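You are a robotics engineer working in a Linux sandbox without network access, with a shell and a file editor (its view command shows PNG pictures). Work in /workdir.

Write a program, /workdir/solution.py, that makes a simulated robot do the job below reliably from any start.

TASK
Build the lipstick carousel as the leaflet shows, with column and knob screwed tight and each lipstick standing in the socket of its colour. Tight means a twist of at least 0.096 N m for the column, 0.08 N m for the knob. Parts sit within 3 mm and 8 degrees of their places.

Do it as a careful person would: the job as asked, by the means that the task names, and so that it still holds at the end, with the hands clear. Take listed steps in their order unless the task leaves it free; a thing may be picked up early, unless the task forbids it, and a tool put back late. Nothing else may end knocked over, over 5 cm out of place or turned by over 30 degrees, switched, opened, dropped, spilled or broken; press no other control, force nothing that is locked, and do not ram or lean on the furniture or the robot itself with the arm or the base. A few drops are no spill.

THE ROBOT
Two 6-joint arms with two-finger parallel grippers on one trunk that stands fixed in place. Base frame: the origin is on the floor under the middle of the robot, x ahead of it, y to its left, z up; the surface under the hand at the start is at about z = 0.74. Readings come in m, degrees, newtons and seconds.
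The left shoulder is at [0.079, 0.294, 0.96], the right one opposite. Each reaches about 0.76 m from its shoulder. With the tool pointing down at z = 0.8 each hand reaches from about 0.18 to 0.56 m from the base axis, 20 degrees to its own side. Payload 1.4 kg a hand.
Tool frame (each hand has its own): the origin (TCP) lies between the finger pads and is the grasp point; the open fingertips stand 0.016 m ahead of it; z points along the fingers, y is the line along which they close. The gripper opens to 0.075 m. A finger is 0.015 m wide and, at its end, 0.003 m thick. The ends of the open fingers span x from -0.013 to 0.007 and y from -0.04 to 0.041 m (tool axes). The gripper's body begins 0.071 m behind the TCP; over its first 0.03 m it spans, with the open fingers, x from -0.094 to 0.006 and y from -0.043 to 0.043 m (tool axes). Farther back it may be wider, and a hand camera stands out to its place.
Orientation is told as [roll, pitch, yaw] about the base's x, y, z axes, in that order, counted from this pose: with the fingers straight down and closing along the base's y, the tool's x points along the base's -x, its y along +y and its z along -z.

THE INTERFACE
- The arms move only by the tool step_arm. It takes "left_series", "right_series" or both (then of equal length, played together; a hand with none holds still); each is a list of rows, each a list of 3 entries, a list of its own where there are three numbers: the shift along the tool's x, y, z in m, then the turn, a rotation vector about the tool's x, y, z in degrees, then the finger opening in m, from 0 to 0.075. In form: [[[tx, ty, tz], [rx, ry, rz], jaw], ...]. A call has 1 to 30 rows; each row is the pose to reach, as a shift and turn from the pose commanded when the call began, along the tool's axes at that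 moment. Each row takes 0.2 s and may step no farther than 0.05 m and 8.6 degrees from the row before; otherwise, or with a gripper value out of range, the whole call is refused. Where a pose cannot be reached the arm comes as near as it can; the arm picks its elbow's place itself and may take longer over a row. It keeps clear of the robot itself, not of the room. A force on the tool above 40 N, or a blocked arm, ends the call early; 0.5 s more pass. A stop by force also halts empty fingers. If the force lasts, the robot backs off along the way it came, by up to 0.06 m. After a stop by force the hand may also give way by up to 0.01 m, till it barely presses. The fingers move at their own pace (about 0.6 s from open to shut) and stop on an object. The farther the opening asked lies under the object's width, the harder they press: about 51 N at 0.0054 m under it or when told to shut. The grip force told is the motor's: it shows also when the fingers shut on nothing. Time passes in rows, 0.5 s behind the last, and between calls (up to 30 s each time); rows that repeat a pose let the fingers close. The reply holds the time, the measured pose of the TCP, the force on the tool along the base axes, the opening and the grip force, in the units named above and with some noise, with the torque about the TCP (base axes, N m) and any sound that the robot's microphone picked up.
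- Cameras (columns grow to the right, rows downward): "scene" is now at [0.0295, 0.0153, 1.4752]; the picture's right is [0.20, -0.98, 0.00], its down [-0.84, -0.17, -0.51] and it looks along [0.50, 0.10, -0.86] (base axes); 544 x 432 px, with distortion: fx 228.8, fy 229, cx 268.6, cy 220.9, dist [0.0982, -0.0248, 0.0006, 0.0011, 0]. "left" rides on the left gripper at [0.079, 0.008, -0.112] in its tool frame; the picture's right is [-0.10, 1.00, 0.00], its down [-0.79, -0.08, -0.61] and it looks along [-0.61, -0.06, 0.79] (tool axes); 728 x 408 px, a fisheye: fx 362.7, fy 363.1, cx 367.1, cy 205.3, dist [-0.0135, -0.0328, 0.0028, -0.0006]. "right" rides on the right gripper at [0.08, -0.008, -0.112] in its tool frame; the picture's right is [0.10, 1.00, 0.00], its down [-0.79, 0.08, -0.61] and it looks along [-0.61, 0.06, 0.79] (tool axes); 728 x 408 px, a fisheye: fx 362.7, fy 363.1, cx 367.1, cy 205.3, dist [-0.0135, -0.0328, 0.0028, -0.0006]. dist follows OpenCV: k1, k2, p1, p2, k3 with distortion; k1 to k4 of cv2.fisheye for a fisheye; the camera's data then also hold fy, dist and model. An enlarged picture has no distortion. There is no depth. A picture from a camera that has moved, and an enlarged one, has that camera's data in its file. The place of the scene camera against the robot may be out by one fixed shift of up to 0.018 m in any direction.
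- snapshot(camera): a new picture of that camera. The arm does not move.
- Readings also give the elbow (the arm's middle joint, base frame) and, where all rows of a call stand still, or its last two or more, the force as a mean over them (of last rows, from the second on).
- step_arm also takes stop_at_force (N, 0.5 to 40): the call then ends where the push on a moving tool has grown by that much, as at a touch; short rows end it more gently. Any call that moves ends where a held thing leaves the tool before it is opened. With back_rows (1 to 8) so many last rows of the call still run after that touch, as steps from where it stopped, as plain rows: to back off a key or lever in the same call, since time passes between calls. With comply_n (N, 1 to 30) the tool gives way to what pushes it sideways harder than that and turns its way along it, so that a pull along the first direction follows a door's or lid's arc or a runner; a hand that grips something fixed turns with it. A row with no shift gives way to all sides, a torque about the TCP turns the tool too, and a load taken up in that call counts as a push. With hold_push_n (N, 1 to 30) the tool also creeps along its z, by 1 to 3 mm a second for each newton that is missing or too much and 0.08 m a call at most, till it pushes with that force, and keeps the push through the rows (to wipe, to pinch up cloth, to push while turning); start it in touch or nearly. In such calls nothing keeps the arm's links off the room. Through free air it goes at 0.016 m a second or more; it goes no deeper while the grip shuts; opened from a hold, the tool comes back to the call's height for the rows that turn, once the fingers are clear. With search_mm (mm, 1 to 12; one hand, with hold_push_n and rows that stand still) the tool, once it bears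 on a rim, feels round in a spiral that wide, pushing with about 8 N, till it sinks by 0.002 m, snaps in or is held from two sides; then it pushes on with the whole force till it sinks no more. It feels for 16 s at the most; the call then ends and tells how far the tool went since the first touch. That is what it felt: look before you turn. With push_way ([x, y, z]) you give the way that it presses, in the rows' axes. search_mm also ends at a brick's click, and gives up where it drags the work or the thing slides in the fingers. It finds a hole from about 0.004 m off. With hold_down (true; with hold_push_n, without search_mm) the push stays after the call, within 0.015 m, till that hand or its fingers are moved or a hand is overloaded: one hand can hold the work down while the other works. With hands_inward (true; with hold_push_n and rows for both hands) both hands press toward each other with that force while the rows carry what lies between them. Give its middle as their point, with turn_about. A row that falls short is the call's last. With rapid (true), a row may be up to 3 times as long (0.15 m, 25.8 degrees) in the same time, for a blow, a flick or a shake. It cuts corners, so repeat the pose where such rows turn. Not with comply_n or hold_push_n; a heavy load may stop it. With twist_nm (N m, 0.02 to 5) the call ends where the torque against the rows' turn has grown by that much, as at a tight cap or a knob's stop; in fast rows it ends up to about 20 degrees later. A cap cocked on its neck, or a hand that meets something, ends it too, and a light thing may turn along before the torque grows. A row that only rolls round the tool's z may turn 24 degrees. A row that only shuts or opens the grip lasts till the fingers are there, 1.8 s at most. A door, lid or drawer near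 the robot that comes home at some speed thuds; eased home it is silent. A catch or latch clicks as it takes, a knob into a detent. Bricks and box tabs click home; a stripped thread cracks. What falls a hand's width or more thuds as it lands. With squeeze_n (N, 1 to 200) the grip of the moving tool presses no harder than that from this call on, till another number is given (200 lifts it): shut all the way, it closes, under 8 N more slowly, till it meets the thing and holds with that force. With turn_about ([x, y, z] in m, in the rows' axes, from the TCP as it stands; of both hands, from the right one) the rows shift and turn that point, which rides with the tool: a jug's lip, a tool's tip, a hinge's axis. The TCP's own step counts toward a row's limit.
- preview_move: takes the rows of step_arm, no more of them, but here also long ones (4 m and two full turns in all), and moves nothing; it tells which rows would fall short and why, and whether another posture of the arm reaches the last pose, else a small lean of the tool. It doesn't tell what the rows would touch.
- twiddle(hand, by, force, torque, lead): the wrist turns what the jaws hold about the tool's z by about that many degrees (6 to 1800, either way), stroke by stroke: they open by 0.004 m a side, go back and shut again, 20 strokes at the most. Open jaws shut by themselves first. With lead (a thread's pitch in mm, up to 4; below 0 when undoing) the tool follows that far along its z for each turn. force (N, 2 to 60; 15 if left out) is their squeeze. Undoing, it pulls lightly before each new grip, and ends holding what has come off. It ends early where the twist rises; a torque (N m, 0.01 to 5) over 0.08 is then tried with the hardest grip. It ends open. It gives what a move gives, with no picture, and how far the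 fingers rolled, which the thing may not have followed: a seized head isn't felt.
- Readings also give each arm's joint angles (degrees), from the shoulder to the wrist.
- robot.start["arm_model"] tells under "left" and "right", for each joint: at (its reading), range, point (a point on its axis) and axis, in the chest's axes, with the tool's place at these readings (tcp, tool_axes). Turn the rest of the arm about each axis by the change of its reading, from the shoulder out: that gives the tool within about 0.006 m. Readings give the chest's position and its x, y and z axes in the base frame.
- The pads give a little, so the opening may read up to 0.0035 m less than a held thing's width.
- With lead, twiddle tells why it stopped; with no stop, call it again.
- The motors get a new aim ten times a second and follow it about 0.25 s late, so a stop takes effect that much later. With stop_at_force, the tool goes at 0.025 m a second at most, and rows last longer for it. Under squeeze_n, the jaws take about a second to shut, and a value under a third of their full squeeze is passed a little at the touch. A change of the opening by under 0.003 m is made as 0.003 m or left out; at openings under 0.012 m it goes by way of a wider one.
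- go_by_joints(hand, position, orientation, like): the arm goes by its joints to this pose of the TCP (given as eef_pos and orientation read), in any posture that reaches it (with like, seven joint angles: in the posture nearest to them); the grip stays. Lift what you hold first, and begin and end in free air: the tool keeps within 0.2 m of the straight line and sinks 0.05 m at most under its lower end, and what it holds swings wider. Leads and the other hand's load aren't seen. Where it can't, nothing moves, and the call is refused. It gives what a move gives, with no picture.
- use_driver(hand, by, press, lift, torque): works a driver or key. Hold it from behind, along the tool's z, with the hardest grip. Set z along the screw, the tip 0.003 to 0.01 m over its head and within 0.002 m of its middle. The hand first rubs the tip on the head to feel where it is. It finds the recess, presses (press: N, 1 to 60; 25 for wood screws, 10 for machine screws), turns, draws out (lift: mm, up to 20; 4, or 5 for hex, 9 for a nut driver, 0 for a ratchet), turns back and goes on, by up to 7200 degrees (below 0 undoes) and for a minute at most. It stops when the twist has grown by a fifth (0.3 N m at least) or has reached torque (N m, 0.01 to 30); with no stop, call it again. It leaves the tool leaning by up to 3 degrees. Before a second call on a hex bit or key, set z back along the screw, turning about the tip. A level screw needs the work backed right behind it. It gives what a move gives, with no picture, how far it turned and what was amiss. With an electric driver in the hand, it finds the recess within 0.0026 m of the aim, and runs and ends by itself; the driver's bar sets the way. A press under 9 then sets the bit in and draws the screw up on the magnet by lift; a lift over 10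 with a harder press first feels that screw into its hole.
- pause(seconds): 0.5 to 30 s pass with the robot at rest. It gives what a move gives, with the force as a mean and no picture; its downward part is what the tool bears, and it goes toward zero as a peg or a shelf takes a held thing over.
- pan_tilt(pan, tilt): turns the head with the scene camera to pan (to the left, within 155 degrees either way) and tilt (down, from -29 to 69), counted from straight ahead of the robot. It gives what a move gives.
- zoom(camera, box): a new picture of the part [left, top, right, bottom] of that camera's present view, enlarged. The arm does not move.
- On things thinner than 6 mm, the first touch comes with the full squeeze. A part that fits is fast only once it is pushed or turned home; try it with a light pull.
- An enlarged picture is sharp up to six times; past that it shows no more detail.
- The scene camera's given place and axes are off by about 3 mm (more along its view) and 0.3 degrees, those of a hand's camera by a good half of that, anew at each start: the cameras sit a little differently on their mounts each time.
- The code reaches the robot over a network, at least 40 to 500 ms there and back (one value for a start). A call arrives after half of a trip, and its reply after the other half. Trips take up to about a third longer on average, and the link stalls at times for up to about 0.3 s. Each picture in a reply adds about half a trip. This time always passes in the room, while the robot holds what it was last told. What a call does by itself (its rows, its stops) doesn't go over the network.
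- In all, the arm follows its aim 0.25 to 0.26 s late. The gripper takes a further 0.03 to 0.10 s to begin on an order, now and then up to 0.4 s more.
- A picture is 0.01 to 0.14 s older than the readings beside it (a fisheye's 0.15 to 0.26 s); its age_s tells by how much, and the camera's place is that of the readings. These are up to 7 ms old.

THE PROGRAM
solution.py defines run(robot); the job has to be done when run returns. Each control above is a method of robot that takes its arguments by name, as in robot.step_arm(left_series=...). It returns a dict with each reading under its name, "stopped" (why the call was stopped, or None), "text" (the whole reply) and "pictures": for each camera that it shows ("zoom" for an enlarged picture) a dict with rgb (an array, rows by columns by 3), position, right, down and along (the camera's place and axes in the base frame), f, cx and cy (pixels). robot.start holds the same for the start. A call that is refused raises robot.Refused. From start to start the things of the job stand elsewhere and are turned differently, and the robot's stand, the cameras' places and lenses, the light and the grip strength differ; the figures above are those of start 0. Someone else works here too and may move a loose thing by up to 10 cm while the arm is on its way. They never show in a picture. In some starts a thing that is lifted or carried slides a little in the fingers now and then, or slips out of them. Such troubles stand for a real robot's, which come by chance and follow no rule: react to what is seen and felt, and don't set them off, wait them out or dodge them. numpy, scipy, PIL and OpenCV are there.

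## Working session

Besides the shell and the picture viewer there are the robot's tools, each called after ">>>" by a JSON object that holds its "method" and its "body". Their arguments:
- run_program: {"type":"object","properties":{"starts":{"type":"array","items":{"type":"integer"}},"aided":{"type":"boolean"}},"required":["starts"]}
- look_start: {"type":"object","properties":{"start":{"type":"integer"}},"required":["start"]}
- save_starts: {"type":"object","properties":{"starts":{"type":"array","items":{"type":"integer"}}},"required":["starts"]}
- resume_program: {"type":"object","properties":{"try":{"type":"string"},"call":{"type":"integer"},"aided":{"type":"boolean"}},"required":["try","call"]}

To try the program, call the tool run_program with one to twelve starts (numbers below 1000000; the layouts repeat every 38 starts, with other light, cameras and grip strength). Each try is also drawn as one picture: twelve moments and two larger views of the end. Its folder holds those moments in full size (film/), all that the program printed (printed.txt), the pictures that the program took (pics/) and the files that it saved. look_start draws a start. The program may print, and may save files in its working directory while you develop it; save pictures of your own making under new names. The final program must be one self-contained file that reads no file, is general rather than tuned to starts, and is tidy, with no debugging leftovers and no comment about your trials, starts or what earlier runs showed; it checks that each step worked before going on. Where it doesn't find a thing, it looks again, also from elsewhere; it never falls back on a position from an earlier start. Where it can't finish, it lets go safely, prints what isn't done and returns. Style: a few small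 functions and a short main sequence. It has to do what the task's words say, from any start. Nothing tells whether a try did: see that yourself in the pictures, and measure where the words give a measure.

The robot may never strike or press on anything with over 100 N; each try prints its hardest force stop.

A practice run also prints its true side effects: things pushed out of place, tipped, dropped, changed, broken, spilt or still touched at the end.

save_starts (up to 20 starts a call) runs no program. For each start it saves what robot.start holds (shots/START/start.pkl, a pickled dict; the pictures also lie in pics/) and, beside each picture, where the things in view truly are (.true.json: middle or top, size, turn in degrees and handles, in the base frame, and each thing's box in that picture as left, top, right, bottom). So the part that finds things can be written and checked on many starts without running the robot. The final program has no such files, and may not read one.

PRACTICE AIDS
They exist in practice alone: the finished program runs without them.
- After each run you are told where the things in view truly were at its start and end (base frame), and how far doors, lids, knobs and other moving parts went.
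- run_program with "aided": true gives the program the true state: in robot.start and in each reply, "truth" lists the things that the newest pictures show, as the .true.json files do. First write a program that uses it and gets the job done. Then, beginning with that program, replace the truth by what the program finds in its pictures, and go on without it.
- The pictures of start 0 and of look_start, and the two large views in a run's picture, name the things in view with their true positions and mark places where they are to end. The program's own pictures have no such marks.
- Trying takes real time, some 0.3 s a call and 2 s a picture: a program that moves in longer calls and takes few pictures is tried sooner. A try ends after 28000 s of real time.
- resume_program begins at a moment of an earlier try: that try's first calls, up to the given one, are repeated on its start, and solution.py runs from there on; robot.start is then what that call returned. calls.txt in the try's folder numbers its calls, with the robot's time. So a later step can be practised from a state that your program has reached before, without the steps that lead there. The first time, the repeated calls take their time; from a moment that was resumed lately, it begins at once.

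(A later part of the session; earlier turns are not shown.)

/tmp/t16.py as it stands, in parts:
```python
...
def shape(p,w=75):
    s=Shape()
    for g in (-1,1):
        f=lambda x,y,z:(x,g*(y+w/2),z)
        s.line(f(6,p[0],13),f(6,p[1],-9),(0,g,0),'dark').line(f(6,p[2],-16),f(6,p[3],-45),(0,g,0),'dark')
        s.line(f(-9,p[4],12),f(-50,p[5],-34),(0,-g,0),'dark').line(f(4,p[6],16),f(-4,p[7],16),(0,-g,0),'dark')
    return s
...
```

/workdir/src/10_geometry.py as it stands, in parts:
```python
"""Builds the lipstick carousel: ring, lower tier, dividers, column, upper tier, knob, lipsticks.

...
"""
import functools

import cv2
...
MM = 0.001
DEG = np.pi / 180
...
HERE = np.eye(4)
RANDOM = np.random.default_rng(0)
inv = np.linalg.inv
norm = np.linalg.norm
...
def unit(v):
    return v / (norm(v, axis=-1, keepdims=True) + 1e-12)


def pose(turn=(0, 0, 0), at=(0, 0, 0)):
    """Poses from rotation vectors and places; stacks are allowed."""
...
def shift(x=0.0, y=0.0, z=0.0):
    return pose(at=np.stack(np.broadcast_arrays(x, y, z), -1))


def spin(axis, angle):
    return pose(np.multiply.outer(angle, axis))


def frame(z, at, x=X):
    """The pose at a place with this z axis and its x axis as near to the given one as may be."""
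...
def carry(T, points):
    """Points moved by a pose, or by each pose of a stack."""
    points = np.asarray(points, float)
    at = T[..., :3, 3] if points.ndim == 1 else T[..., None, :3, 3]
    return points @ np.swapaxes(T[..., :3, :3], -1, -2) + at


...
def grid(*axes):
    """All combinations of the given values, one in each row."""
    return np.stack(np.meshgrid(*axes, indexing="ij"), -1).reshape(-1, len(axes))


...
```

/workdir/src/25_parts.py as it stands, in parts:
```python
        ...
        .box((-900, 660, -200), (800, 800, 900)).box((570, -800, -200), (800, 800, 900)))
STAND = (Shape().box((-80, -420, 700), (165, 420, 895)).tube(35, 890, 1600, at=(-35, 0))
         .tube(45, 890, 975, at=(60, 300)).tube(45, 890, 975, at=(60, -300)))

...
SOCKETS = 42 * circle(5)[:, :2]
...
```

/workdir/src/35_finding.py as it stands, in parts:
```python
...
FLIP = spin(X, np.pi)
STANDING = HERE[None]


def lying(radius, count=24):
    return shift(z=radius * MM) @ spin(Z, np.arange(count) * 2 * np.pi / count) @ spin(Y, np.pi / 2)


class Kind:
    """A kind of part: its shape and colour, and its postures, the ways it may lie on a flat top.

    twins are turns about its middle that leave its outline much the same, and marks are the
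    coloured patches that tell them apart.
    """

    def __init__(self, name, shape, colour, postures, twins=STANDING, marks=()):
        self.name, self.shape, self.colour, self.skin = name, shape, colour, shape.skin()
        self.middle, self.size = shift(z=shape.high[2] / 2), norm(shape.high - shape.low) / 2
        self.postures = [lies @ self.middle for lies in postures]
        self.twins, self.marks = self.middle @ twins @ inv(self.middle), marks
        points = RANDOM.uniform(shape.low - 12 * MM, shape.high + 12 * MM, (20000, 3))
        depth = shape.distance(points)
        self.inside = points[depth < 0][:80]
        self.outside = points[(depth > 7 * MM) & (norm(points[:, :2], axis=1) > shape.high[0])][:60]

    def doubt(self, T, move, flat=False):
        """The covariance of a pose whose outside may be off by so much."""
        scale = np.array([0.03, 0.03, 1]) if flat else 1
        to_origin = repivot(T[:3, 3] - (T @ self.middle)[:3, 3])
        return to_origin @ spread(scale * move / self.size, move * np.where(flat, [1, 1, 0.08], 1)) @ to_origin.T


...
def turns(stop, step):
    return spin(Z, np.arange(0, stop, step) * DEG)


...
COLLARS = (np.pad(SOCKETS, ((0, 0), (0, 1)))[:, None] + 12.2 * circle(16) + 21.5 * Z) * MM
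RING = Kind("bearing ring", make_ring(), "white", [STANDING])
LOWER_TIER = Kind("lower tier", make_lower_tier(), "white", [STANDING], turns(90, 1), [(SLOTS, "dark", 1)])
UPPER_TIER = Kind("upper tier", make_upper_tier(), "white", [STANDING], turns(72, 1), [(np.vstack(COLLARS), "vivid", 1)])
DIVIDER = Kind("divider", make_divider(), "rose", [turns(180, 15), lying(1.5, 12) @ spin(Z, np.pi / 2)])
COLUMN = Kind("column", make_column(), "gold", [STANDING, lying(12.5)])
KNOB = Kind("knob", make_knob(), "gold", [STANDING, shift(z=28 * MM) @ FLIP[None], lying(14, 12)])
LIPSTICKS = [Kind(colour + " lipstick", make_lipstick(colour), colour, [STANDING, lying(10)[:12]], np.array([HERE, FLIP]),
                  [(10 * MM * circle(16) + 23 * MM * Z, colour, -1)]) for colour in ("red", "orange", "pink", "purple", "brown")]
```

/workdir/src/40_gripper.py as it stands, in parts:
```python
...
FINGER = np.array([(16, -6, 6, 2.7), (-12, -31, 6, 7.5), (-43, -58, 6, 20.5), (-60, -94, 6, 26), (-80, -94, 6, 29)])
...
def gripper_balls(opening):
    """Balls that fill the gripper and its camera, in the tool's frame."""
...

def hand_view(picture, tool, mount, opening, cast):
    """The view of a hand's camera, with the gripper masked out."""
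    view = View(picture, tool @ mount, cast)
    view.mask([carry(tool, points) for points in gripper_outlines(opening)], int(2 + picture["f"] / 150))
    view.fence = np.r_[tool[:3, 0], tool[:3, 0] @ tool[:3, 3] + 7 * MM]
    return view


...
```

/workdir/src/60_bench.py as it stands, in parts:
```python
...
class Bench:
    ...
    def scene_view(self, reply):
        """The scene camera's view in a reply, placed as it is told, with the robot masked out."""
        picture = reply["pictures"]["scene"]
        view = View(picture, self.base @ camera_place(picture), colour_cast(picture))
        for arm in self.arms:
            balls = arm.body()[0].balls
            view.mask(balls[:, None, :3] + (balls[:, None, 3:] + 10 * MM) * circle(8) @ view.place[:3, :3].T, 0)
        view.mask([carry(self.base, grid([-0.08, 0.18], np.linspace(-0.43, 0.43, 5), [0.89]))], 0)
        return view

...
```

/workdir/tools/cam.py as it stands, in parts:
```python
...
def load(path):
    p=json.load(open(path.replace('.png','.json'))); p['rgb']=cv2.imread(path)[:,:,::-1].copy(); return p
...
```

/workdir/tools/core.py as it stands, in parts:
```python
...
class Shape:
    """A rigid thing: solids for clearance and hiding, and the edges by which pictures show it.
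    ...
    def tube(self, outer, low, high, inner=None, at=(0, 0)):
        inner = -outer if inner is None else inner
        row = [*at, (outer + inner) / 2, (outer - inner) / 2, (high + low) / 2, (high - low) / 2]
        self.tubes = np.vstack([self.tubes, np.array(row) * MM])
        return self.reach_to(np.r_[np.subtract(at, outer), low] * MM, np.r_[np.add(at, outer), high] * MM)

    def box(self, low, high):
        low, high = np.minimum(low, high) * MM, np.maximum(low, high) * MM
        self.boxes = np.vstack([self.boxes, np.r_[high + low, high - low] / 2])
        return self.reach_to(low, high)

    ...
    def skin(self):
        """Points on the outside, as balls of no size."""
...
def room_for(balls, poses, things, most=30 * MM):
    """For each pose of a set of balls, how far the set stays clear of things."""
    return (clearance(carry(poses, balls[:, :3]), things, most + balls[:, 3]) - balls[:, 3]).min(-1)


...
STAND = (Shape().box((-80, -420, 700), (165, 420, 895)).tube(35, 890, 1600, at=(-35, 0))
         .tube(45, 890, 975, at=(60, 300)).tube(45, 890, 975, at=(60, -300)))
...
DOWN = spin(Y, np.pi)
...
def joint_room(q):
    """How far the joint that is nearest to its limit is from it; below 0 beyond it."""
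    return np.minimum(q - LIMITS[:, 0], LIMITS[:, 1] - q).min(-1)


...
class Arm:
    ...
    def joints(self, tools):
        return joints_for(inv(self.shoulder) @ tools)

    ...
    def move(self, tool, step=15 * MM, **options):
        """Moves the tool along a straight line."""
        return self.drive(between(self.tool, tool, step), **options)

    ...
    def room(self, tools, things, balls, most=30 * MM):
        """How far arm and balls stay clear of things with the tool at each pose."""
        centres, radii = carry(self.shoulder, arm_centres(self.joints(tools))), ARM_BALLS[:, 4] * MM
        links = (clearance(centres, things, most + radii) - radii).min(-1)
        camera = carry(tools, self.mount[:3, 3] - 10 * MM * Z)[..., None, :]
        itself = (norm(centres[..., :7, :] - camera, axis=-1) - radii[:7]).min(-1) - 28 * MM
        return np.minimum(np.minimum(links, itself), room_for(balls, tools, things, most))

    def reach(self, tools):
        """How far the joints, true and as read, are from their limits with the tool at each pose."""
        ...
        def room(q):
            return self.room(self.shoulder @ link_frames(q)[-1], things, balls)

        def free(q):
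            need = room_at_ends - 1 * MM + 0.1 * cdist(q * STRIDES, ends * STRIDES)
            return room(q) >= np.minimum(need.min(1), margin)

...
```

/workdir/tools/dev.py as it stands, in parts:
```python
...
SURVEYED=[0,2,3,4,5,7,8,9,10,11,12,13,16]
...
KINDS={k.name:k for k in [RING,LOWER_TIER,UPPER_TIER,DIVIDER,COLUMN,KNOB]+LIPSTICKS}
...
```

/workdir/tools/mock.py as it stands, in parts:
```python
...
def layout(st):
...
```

View /workdir/view/a.png

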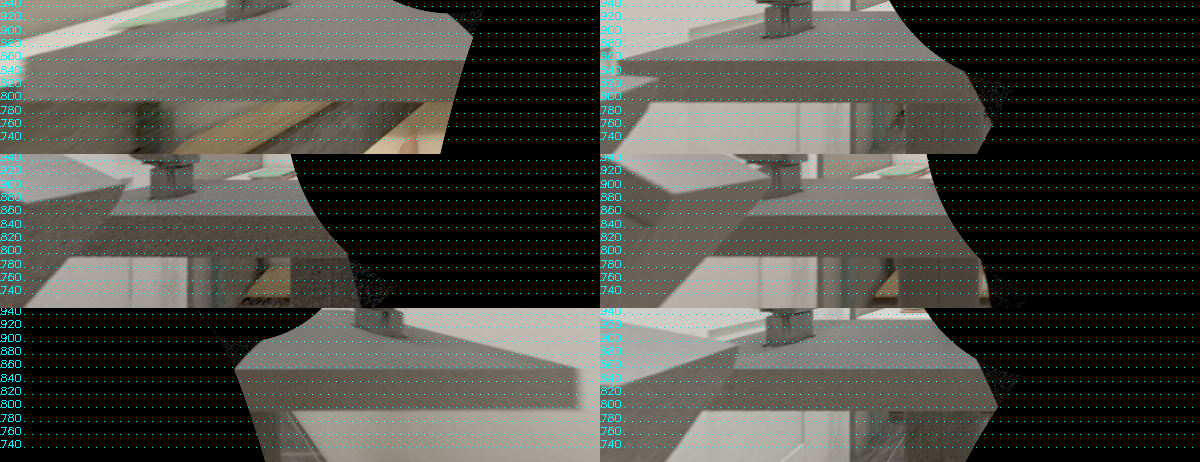

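```bash
cd /workdir; export PYTHONPATH=$PYTHONPATH:/workdir/tools OMP_NUM_THREADS=1
python - <<'E'
import re
p='src/25_parts.py'; s=open(p).read()
s=s.replace('''STAND = (Shape().box((-80, -420, 700), (165, 420, 895)).tube(35, 890, 1600, at=(-35, 0))
         .tube(45, 890, 975, at=(60, 300)).tube(45, 890, 975, at=(60, -300)))''','''STAND = (Shape().box((-80, -422, 795), (167, 422, 860)).tube(35, 850, 1600, at=(-35, 0))
         .tube(45, 850, 975, at=(60, 300)).tube(45, 850, 975, at=(60, -300)))''')
open(p,'w').write(s)
p='src/60_bench.py'; s=open(p).read()
s=s.replace("grid([-0.08, 0.18], np.linspace(-0.43, 0.43, 5), [0.89])","grid([-0.08, 0.175], np.linspace(-0.43, 0.43, 5), [0.86])")
open(p,'w').write(s)
p='src/35_finding.py'; s=open(p).read()
s=s.replace('''    twins are turns about its middle that leave its outline much the same, and marks are the
    coloured patches that tell them apart.
    """

    def __init__(self, name, shape, colour, postures, twins=STANDING, marks=()):
        self.name, self.shape, self.colour, self.skin = name, shape, colour, shape.skin()
''','''    A turn by period degrees leaves it the same. twins are turns about its middle that leave its
    outline much the same, and marks are the coloured patches that tell them apart.
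    """

    def __init__(self, name, shape, colour, postures, period=ROUND, twins=STANDING, marks=()):
        self.name, self.shape, self.colour, self.skin, self.period = name, shape, colour, shape.skin(), period
''')
s=s.replace('''STANDING = HERE[None]
''','''STANDING = HERE[None]
ROUND = 10
''')
s=s.replace('''[STANDING], turns(90, 1),''','''[STANDING], 90, turns(90, 1),''').replace('''[STANDING], turns(72, 1),''','''[STANDING], 72, turns(72, 1),''')
s=s.replace('''lying(1.5, 12) @ spin(Z, np.pi / 2)])''','''lying(1.5, 12) @ spin(Z, np.pi / 2)], 180)''').replace('''lying(10)[:12]], np.array''','''lying(10)[:12]], ROUND, np.array''')
s=s.replace('''    def doubt(self, T, move, flat=False):''','''    def alike(self, T):
        """The poses that cannot be told from this one."""
        if self.period == ROUND:
            T = frame(T[:3, 2], T[:3, 3], Z)
        return T @ turns(360, self.period)

    def doubt(self, T, move, flat=False):''')
open(p,'w').write(s)
E
cat > src/55_grips.py <<'E'
# ---------------------------------------------------------------- choosing grips

SPARE = 12 * MM
BACK = shift(z=-50 * MM)
LIFT = 35 * MM
NO_WAY = -np.inf
# Where a part may be pinched, in millimetres and degrees: the width there, from and to which
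# height, from and to which turn round its axis, how far beside the axis and at how much tilt.
HOLDS = {
    "ring": [(48, 0, 8, 0, 0, 0, 50)],
    "lower": [(28, 15, 29.5, 0, 90, 0, 50)],
    "divider": [(3, 25, 60, 0, 0, 14, 70), (50, 15, 60, 90, 90, 0, 110)],
    "column": [(25, 8, 50, 0, 0, 0, 130), (10, 52, 85, 0, 0, 0, 130)],
    "upper": [(25, 6, 23.5, 0, 72, 0, 50)],
    "knob": [(27, 11.5, 24.3, 0, 0, 0, 180), (19.6, 0, 8, 0, 0, 0, 180)],
    "lipstick": [(20, 27, 72, 0, 0, 0, 130), (20, 0, 20, 0, 0, 0, 180)],
}
GRIP = np.dtype([("tool", float, (4, 4)), ("width", float), ("merit", float)])


def liking(value, least, ample, weight=1):
    """0 where a value is ample, falling as it gets less, and NO_WAY below the least."""
    return np.where(value < least, NO_WAY, weight * np.log(np.clip(value, least, ample) / ample))


def pad_contact(tools, low, high):
    """The length of the z axis between two heights that lies well within the pads."""
    x, _, z = np.moveaxis(carry(inv(tools), np.outer(np.linspace(low, high, 80), Z)), -1, 0) / MM
    slant = np.interp(-z, -FINGER[:, 0], FINGER[:, 1])
    return ((z < 15.5) & (z > -12) & (x < 4.5) & (x > slant + 1.5)).mean(-1) * (high - low)


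@functools.cache
def grips_for(kind, count=1500):
    """Many ways to pinch a part: poses of the tool in the part's frame, with their merits."""
    found, draw = [], functools.partial(RANDOM.uniform, size=count)
    for width, low, high, first, last, aside, tilt in next(HOLDS[word] for word in kind.name.split() if word in HOLDS):
        tools = (spin(Z, draw(first, last) * DEG) @ shift(z=draw(low, high) * MM) @ DOWN
                 @ spin(Y, draw(-tilt, tilt) * DEG) @ shift(draw(-1.5, 2.5) * MM, 0, draw(-13, -3) * MM))
        contact = pad_contact(tools, low * MM, high * MM)
        tools = shift(draw(-aside, aside) * MM) @ tools
        itself, width = [(kind.shape, HERE)], width * MM
        shut = room_for(gripper_balls(width + 2 * MM), tools, itself, 3 * MM)
        opened = np.minimum(*(room_for(gripper_balls(width + SPARE), tools @ shift(z=-back * MM), itself, 5 * MM)
                              for back in (0, 15)))
        grips = np.zeros(count, GRIP)
        grips["tool"], grips["width"] = tools, width
        grips["merit"] = (liking(contact, 3.5 * MM, min(high - low - 2, 16) * MM, 2)
                          + liking(opened, 1.5 * MM, 4.5 * MM) - 0.7 * len(found))
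        found.append(grips[(grips["merit"] > NO_WAY) & (shut > 0.4 * MM)])
    return np.concatenate(found)


class Access:
    """How well an arm can have each grip on a part at each of some places: merits[grip, place].

    The open hand has to come and go along its fingers, and the shut one by the rise from above.
    At first only the reach and the hand's corners are tested.
    """

    def __init__(self, arm, grips, places, things, rise):
        self.arm, self.grips, self.places, self.things, self.rise = arm, grips, places, things, rise
        tools = places @ grips["tool"][:, None]
        slant = np.arccos(np.clip(-tools[..., 2, 2], -1, 1))
        self.merits = np.where(slant < 100 * DEG, -0.5 * slant ** 2, NO_WAY)
        left = self.merits > NO_WAY
        for way in self.ways(tools[left])[::2]:
            self.merits[left] += liking(joint_room(arm.joints(way)), 1.5 * DEG, 12 * DEG, 0.4)
        for width in set(grips["width"]):
            left = (self.merits > NO_WAY) & (grips["width"] == width)[:, None]
            self.merits[left] += liking(room_for(gripper_corners(width + SPARE), tools[left], things, 3 * MM), 0.4 * MM, 3 * MM, 0.5)

    def ways(self, tools):
        return np.stack([tools, tools @ shift(z=-22 * MM), tools @ BACK,
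                         shift(z=self.rise / 2) @ tools, shift(z=self.rise) @ tools])

    def confirm(self, bonus, batch=500):
        """Tests in full the pairs that promise most, given a bonus for each grip; drops the rest."""
        promise = self.merits + bonus[:, None] + RANDOM.uniform(0, 1, self.merits.shape)
        order = np.argsort(-promise, None)[:min((promise > NO_WAY).sum(), 8 * batch)]
        confirmed = np.full(self.merits.shape, NO_WAY)
        for start in range(0, len(order), batch):
            grip, place = np.unravel_index(order[start:start + batch], promise.shape)
            for width in set(self.grips["width"][grip]):
                g, p = (index[self.grips["width"][grip] == width] for index in (grip, place))
                confirmed[g, p] = self.merits[g, p] + self.test(self.places[p] @ self.grips["tool"][g], width)
            if (confirmed > NO_WAY).sum() > batch / 3:
                break
        self.merits = confirmed

    def test(self, tools, width):
        balls, ways = gripper_balls(width + SPARE), self.ways(tools)
        merits, left = np.full(len(tools), NO_WAY), np.arange(len(tools))
        fingers, body = 9.0, 9.0
        for way in ways:
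            fingers = np.minimum(fingers, room_for(balls[balls[:, 2] > -25 * MM], way[left], self.things, 4 * MM))
            body = np.minimum(body, self.arm.room(way[left], self.things, balls[balls[:, 2] <= -25 * MM], 15 * MM))
            good = (fingers > 0.4 * MM) & (body > 3 * MM)
            left, fingers, body = left[good], fingers[good], body[good]
        merits[left] = (liking(fingers, 0.4 * MM, 4 * MM, 0.5) + liking(body, 3 * MM, 15 * MM)
                        + liking(self.arm.reach(ways[::2, left]).min(0), 1 * DEG, 3 * DEG))
        return merits


Move = collections.namedtuple("Move", "merit arm grip start goal")


def moves(arm, kind, start, goals, things, rise):
    """The best way for an arm to bring a part from a pose to each goal that it can, best first."""
    grips = grips_for(kind)
    take = Access(arm, grips, kind.alike(start), things, LIFT)
    keep = take.merits.max(1) > NO_WAY
    if not keep.any():
        return []
    take.grips, take.merits = grips[keep], take.merits[keep]
    put = Access(arm, take.grips, goals, things, rise)
    take.confirm(take.grips["merit"] + put.merits.max(1))
    put.confirm(take.grips["merit"] + take.merits.max(1))
    merits = put.merits + (take.grips["merit"] + take.merits.max(1))[:, None]
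    found = [Move(merits[grip, goal], arm, take.grips[grip], take.places[take.merits[grip].argmax()], goals[goal])
             for goal, grip in enumerate(merits.argmax(0)) if merits[grip, goal] > NO_WAY]
    return sorted(found, key=lambda move: -move.merit)
E
python - <<'E'
p='/workdir/src/40_gripper.py'; s=open(p).read()
s=s.replace('''def hand_view(''','''def gripper_corners(opening):
    """The few of those balls that stand out farthest."""
    balls = gripper_balls(opening)
    return balls[np.unique((balls[:, :3] @ unit(grid([-1, -0.3, 0.3, 1], [-0.3, 0.3], [0.3, 1])).T + balls[:, 3:]).argmax(0))]


def hand_view(''')
open(p,'w').write(s)
p='/workdir/src/10_geometry.py'; s=open(p).read()
s=s.replace("import functools\n","import collections\nimport functools\n")
open(p,'w').write(s)
E
cat > tools/t_plan.py <<'E'
from mock import *
t=time.process_time()
print({k.name[:5]:len(grips_for(k)) for k in list(KINDS.values())[:7]},len(gripper_corners(.03)),time.process_time()-t)
AR=turns(360,15)
for st in ([int(a) for a in sys.argv[1:]] or SURVEYED):
    b=layout(st); t=time.process_time(); s=''; P=lambda n:[p for p in b.parts if n in p.kind.name]
    low,up=P('lower')[0],P('upper')[0]; free=list(range(4))
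    for p in P('ring')+[low]+P('divider')+P('column')+[up]+P('knob')+P('lipstick'):
        n=p.kind.name
        if n=='divider': goals=np.array([low.pose@spin(Z,k*np.pi/2)@shift(.044,0,.005)@f for k in free for f in turns(360,180)]); rise=.035
        elif 'lipstick' in n: goals=up.pose@shift(*SOCKETS[LIPSTICKS.index(p.kind)]*MM,.005)@AR; rise=.03
        else: z,rise={'bearing ring':(14,.065),'lower tier':(22,.056),'column':(52,.027),'upper tier':(102,.05),'knob':(126,.025)}[n]; goals=shift(z=z*MM)@AR
        things=b.things(but=[p]+b.arms)
        M=sorted([m for arm in b.arms for m in moves(arm,p.kind,p.pose,goals,things,rise)[:1]],key=lambda m:-m.merit)
        tl=lambda T:round(np.degrees(np.arccos(-T[2,2])))
        if M:
            m=M[0]; s+=f" {n[:3]} {m.arm.side[0]}{m.merit:.1f}/{tl(m.start@m.grip['tool'])}/{tl(m.goal@m.grip['tool'])}"; p.pose=m.goal
        else: s+=f' {n[:3]} NONE{180-tl(p.pose)}'; p.pose=goals[0]
        if n=='divider': free.remove(min(free,key=lambda k:norm(carry(low.pose@spin(Z,k*np.pi/2),[.044,0,0])-p.pose[:3,3])))
    print(st,s,'cpu %.0f'%(time.process_time()-t),flush=True)
E
python tools/build.py; (python tools/t_plan.py 0 2 3 4 5 7 > /tmp/a.txt 2>&1 &  python tools/t_plan.py 8 9 10 11 12 13 16 > /tmp/b.txt 2>&1; wait); cat /tmp/a.txt /tmp/b.txt
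```

```text
1442 lines
{'beari': 1496, 'lower': 527, 'upper': 417, 'divid': 3000, 'colum': 2416, 'knob': 1740, 'red l': 2990} 9 0.34795158000000004
0  bea l-1.0/12/32 low l-0.0/2/2 div l-0.0/0/0 div l-0.0/0/0 div l-0.0/4/4 div l-0.0/4/4 col NONE90 upp r-0.5/24/24 kno l-0.0/10/10 red l-0.1/16/16 ora NONE90 pur l-0.0/9/9 bro NONE90 pin l-0.2/22/22 cpu 5
2  bea l-0.8/1/1 low l-0.0/2/2 div l-0.0/0/0 div l-0.0/0/0 div l-0.0/0/0 div l-0.0/4/4 col r-2.2/32/59 upp r-0.4/8/16 kno l-0.0/13/13 red NONE90 ora l-0.1/17/17 pin l-0.0/9/9 pur NONE90 bro r-0.1/15/15 cpu 6
3  bea l-0.8/1/1 low l-0.0/2/2 div l-0.0/0/0 div l-0.0/0/0 div l-0.0/0/0 div l-0.0/0/0 col NONE90 upp r-0.5/24/24 kno l-0.0/6/6 red l-0.0/10/10 ora l-0.0/8/8 pin l-0.0/5/5 pur l-0.0/5/5 bro l-0.0/11/11 cpu 6
4  bea l-1.3/16/16 low l-0.0/9/9 div l-0.0/9/9 div l-0.0/6/6 div l-0.1/16/16 div l-0.1/15/15 col NONE90 upp r-0.4/14/24 kno NONE0 red l-0.2/25/25 ora r-3.5/28/62 pur l-6.1/32/87 pin l-0.1/17/17 bro r-1.3/34/84 cpu 5
5  bea r-0.9/3/3 low l-0.0/2/2 div l-0.0/0/0 div l-0.0/0/0 div l-0.0/6/6 div l-0.0/7/7 col NONE90 upp r-0.3/9/9 kno r-0.0/11/12 red r-0.2/23/23 ora r-0.1/18/18 pin NONE85 pur NONE90 bro r-0.1/13/13 cpu 7
7  bea r-1.0/1/1 low l-1.0/49/49 div r-0.0/11/11 div r-0.1/22/22 div r-0.4/36/36 div r-1.0/30/30 col r-0.6/36/54 upp r-0.3/5/9 kno r-0.1/13/13 red r-0.0/12/12 ora r-1.0/18/72 pin r-0.0/11/11 pur r-0.0/9/9 bro NONE90 cpu 6
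{'beari': 1496, 'lower': 527, 'upper': 417, 'divid': 3000, 'colum': 2416, 'knob': 1740, 'red l': 2990} 9 0.36068895000000006
8  bea l-1.4/18/18 low l-0.0/2/2 div l-0.0/0/0 div l-0.0/0/0 div l-0.0/0/0 div l-0.0/0/0 col NONE90 upp r-0.4/21/21 kno l-0.0/8/8 red NONE90 ora l-0.1/16/16 pin l-0.0/13/13 pur NONE90 bro l-0.1/14/14 cpu 6
9  bea l-0.8/1/1 low l-0.0/2/2 div l-0.0/5/5 div l-0.0/5/5 div l-0.0/11/11 div l-0.0/11/11 col l-2.1/23/79 upp r-0.7/31/31 kno NONE180 red l-0.2/26/26 ora l-0.3/33/32 pin r-0.2/25/25 pur NONE90 bro r-6.2/20/70 cpu 5
10  bea l-0.8/1/1 low l-0.0/2/2 div l-0.0/0/0 div l-0.0/0/0 div l-0.0/1/1 div l-0.0/1/1 col l-6.7/37/70 upp r-0.7/31/31 kno NONE180 red l-0.1/13/13 ora r-0.4/37/37 pin l-8.5/18/72 pur l-0.0/10/10 bro l-0.1/20/20 cpu 5
11  bea l-1.3/16/16 low l-0.1/17/17 div l-0.0/12/12 div l-0.0/11/11 div l-0.2/22/22 div l-0.1/20/20 col l-1.6/44/45 upp r-0.9/40/40 kno NONE0 red l-5.0/25/65 ora l-0.2/28/28 pur l-0.1/18/18 bro r-0.3/32/32 pin l-1.7/34/56 cpu 4
12  bea l-0.8/1/1 low l-0.0/2/2 div l-0.0/0/0 div l-0.0/0/0 div l-0.0/4/4 div l-0.0/4/4 col l-3.9/34/62 upp r-0.5/24/24 kno l-0.0/10/10 red l-0.2/26/26 ora NONE90 pin NONE90 pur l-0.0/10/10 bro r-2.1/42/87 cpu 5
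13  bea l-0.8/1/1 low l-0.0/2/2 div l-0.0/0/0 div l-0.0/0/0 div l-0.0/0/0 div l-0.0/0/0 col r-4.1/14/80 upp r-0.4/21/21 kno NONE180 red NONE90 ora l-0.0/10/10 pin NONE90 pur l-0.0/8/8 bro r-4.6/32/88 cpu 5
16  bea l-0.9/0/1 low l-0.0/7/7 div l-0.0/4/4 div l-0.0/3/3 div l-0.0/9/9 div l-0.0/8/8 col l-0.0/7/7 upp l-0.9/37/37 kno NONE180 red r-0.3/33/34 ora l-0.1/19/19 pin r-0.7/47/48 pur l-2.0/38/38 bro l-0.2/26/26 cpu 7
```

```bash
cd /workdir; export PYTHONPATH=$PYTHONPATH:/workdir/tools OMP_NUM_THREADS=1
cat > /tmp/t16.py <<'E'
from mock import *
AR=turns(360,15)
def rng(arm,kind,places,things,rise):
    g=grips_for(kind); t=np.degrees(np.arctan2(-g['tool'][:,0,2],-g['tool'][:,2,2])); out=[]
    bins=np.round(t/15).astype(int); A=Access(arm,g,places,things,rise); M=A.merits.copy(); s=''
    for k in range(-8,9):
        A.merits=M.copy(); A.confirm(np.where(bins==k,g['merit'],NO_WAY),100); m=(A.merits.max(1)+g['merit']).max()
        s+=('.' if m==NO_WAY else str(min(9,int(-m))))+('|' if k in(-1,0) else '')
    return s
for st in [int(a) for a in sys.argv[1:]]:
    b=layout(st); P=lambda n:[p for p in b.parts if n in p.kind.name]; B=inv(b.base)
    print(st,'foot',B[:2,3].round(2))
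    ly=[p for p in P('column')+P('knob')+P('lipstick') if p.pose[2,2]<.5]
    for p in ly:
        a=(B@p.pose)[:3,2]
        print('  %-7s'%p.kind.name[:7],(p.middle*1000).round().astype(int),'base',carry(B,p.middle)[:2].round(2),'dir',round(np.degrees(np.arctan2(a[1],a[0]))),[rng(arm,p.kind,p.kind.alike(p.pose),b.things(but=[p]+b.arms),LIFT) for arm in b.arms])
    P('ring')[0].pose=shift(z=.014); P('lower')[0].pose=shift(z=.022)
    for k,d in enumerate(P('divider')): d.pose=spin(Z,k*np.pi/2)@shift(.044,0,.027)
    print('  col goal',[rng(arm,COLUMN,shift(z=.052)@AR,b.things(but=b.arms),.027) for arm in b.arms])
    P('column')[0].pose=shift(z=.052); P('upper')[0].pose=shift(z=.102); P('knob')[0].pose=shift(z=.126)
    print('  lip goal',[rng(arm,LIPSTICKS[0],shift(-.042,0,.107)@AR,b.things(but=b.arms),.027) for arm in b.arms])
E
(python /tmp/t16.py 0 2 3 5 > /tmp/a.txt 2>&1 &  python /tmp/t16.py 8 12 13 4 > /tmp/b.txt 2>&1; wait); cat /tmp/a.txt /tmp/b.txt
```

```text
0 foot [0.43 0.09]
  column  [-40  91  12] base [0.39 0.18] dir -43 ['0000....|.|........', '2112....|.|..3211..']
  orange  [140 114  -2] base [0.57 0.2 ] dir -1 ['101.....|.|........', '........|.|........']
  brown l [ 147 -156   -3] base [ 0.58 -0.07] dir -2 ['2.......|.|........', '01......|.|........']
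  col goal ['..200000|0|00013...', '..100000|.|.223....']
  lip goal ['..100000|0|00001...', '..100000|.|10001...']
2 foot [0.38 0.04]
  column  [ -85 -123   12] base [ 0.29 -0.08] dir -86 ['0001....|.|........', '..521...|.|..000000']
  red lip [-148   37   -2] base [0.23 0.08] dir -177 ['........|.|.....100', '........|.|.....100']
  purple  [ 136 -138   -2] base [ 0.52 -0.1 ] dir 0 ['13......|.|........', '000.....|.|........']
  col goal ['..210000|0|00013...', '..200000|0|00014...']
  lip goal ['..100000|0|00001...', '..100000|1|00001...']
3 foot [0.38 0.14]
  column  [ -94 -107   12] base [0.29 0.03] dir -148 ['1113....|.|....0000', '........|.|....000.']
  col goal ['..410000|0|00012...', '..110000|.|.0113...']
  lip goal ['...00000|0|00001...', '..100000|.|3111....']
5 foot [ 0.38 -0.01]
  column  [-105 -143   12] base [ 0.27 -0.15] dir 164 ['........|.|....000.', '..3.....|.|....0001']
  pink li [ 135 -202    4] base [ 0.51 -0.21] dir 3 ['........|.|........', '001.....|.|........']
  purple  [-149  -93   -2] base [ 0.23 -0.1 ] dir 179 ['........|.|.....002', '........|.|.....001']
  col goal ['..200000|0|00014...', '..200000|0|00013...']
  lip goal ['..100000|0|00001...', '..100000|0|00001...']
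8 foot [0.38 0.09]
  column  [89 41 13] base [0.47 0.13] dir -97 ['00000...|.|....22..', '........|.|..001...']
  red lip [137 -32  -3] base [0.52 0.06] dir -2 ['101.....|.|........', '11......|.|........']
  purple  [ 140 -168   -3] base [ 0.52 -0.08] dir -2 ['12......|.|........', '100.....|.|........']
  col goal ['...10000|0|00013...', '..200000|2|00013...']
  lip goal ['...00000|0|00001...', '..100000|.|00001...']
12 foot [0.43 0.09]
  column  [166 152   1] base [0.6  0.24] dir -94 ['000.....|.|..200000', '........|.|........']
  orange  [ 146 -156   -2] base [ 0.58 -0.07] dir -3 ['2.......|.|........', '01......|.|........']
  pink li [-141 -206   -3] base [ 0.29 -0.12] dir 175 ['........|.|....100.', '........|.|....1000']
  brown l [136 -30   7] base [0.57 0.06] dir -11 ['.10.....|.|........', '.2......|.|........']
  col goal ['..200000|0|00013...', '..110000|.|.223....']
  lip goal ['..100000|0|00001...', '..100000|.|10001...']
13 foot [0.38 0.09]
  column  [ -70 -137   13] base [ 0.31 -0.05] dir 57 ['.2000...|.|..100000', '00002...|.|........']
  knob    [-155  -53    2] base [0.22 0.04] dir 8 ['........|.|.......1', '........|.|.......1']
  red lip [-144   23   -2] base [0.24 0.11] dir -170 ['........|.|.....000', '........|.|.....00.']
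  pink li [ 137 -219   -2] base [ 0.52 -0.13] dir -1 ['........|.|........', '000.....|.|........']
  brown l [136 -35   6] base [0.52 0.06] dir -1 ['2003....|.|........', '200.....|.|........']
  col goal ['...10000|0|00013...', '..200000|2|00014...']
  lip goal ['...00000|0|00001...', '..100000|.|00001...']
4 foot [0.48 0.04]
  column  [ -37 -144   13] base [ 0.44 -0.1 ] dir 109 ['........|.|..200...', '0013....|.|...10000']
  orange  [-158   17   -3] base [0.32 0.06] dir 174 ['........|.|...10000', '...22...|.|...10002']
  purple  [135  93   7] base [0.62 0.13] dir 3 ['000.....|.|........', '........|.|........']
  col goal ['..100000|1|00115...', '..100000|.|.0113...']
  lip goal ['..100000|1|00001...', '..100000|.|10002...']
```

```bash
cd /workdir
cat tools/t_find.py; cat tools/build.py; ls runs | tail -5; cat runs/010_start0/printed.txt 2>/dev/null | tail -5; python - <<'E'
import json
print(json.dumps(json.load(open('/workdir/shots/0/pics/000_scene.true.json'))['things'][:3])[:900])
E
```

```text
from dev import *
OUT={}
for st in ([int(a) for a in sys.argv[1:]] or SURVEYED):
    t=time.process_time()
    L=survey(st); V=[v for v in L['views'] if v.located]; tp=true_parts(st)
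    leaf=find_leaflet(V); things=[(BOARD,HERE),(LEAFLET,leaf),(ROOM,HERE)]; t1=time.process_time()
    H=Hull(V,(-.23,-.52,-.012),(.33,.52,.076),things[:2]); t2=time.process_time(); s=''; res=[]
    def note(k,f,alt=''):
        global s
        c=(f.pose@k.middle)[:3,3]; n,tc,tt,ty=min([p for p in tp if p[0] in k.name],key=lambda p:norm(p[1]-c))
        tilt=np.degrees(np.arccos(f.pose[2,2])); e=norm(tc-c)/MM
        s+=f" {k.name[:3]}{'!!' if e>2.5 or abs(tilt-tt)>4 else ''} {e:.1f}/{tilt-tt:.0f}/{f.share:.2f}{alt};"
        things.append((k.shape,f.pose)); H.clear(things[-1:]); res.append((k.name,f.pose))
    for x,y in RACK: note(DIVIDER,fit_part(DIVIDER,[(shift(x*MM,y*MM),True)],V,things+[(DIVIDER.shape,shift(a*MM,b*MM)) for a,b in RACK if b>y]))
    s=s if '!' in s else ''
    todo=LIPSTICKS+[LOWER_TIER,UPPER_TIER,COLUMN,KNOB,RING]
    for least in (.6,0):
      for k in list(todo):
        f=find_part(k,H,V,things)
        if f and (f.sure or not least): note(k,f,('' if f.flat else 'F')+('' if least else '?')); todo.remove(k)
    s=' '.join(w for w in s.split(';') if '!' in w or '?' in w)+str([k.name for k in todo] or '')
    print(st,s,'cpu %.1f %.1f %.1f'%(t1-t,t2-t1,time.process_time()-t2)); OUT[st]=(leaf,res)
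for st in OUT: pickle.dump(OUT[st],open(f'/workdir/view/found{st}.pkl','wb'))
import glob,sys,os
os.chdir('/workdir')
parts=[open(f).read().strip('\n') for f in sorted(glob.glob('src/[0-9]*.py'))]
code='\n\n\n'.join(parts)+'\n'
open('tools/core.py','w').write(code)
compile(code,'core.py','exec')
if len(sys.argv)>1:
    if sys.argv[1]=='final': open('solution.py','w').write(code)
    else: open('solution.py','w').write(code+'\n\n'+open(sys.argv[1]).read())
print(len(code.splitlines()),'lines')
010_start4
010_start5
010_start6
010_start8
010_start9
[{"name": "bearing ring", "centre": [0.535, 0.135, 0.754], "size": [0.048, 0.048, 0.008], "yaw": -80.0, "tilt": 26, "foot_top_z": [0.738, 0.77], "box": [257, 200, 269, 208]}, {"name": "lower tier", "centre": [0.428, 0.431, 0.767], "size": [0.156, 0.156, 0.03], "yaw": -25.0, "tilt": 0, "foot_top_z": [0.752, 0.782], "box": [153, 194, 200, 233]}, {"name": "divider", "centre": [0.478, 0.268, 0.782], "size": [0.05, 0.003, 0.06], "yaw": 0.0, "tilt": 0, "foot_top_z": [0.752, 0.812], "box": [220, 196, 227, 216]}]
```

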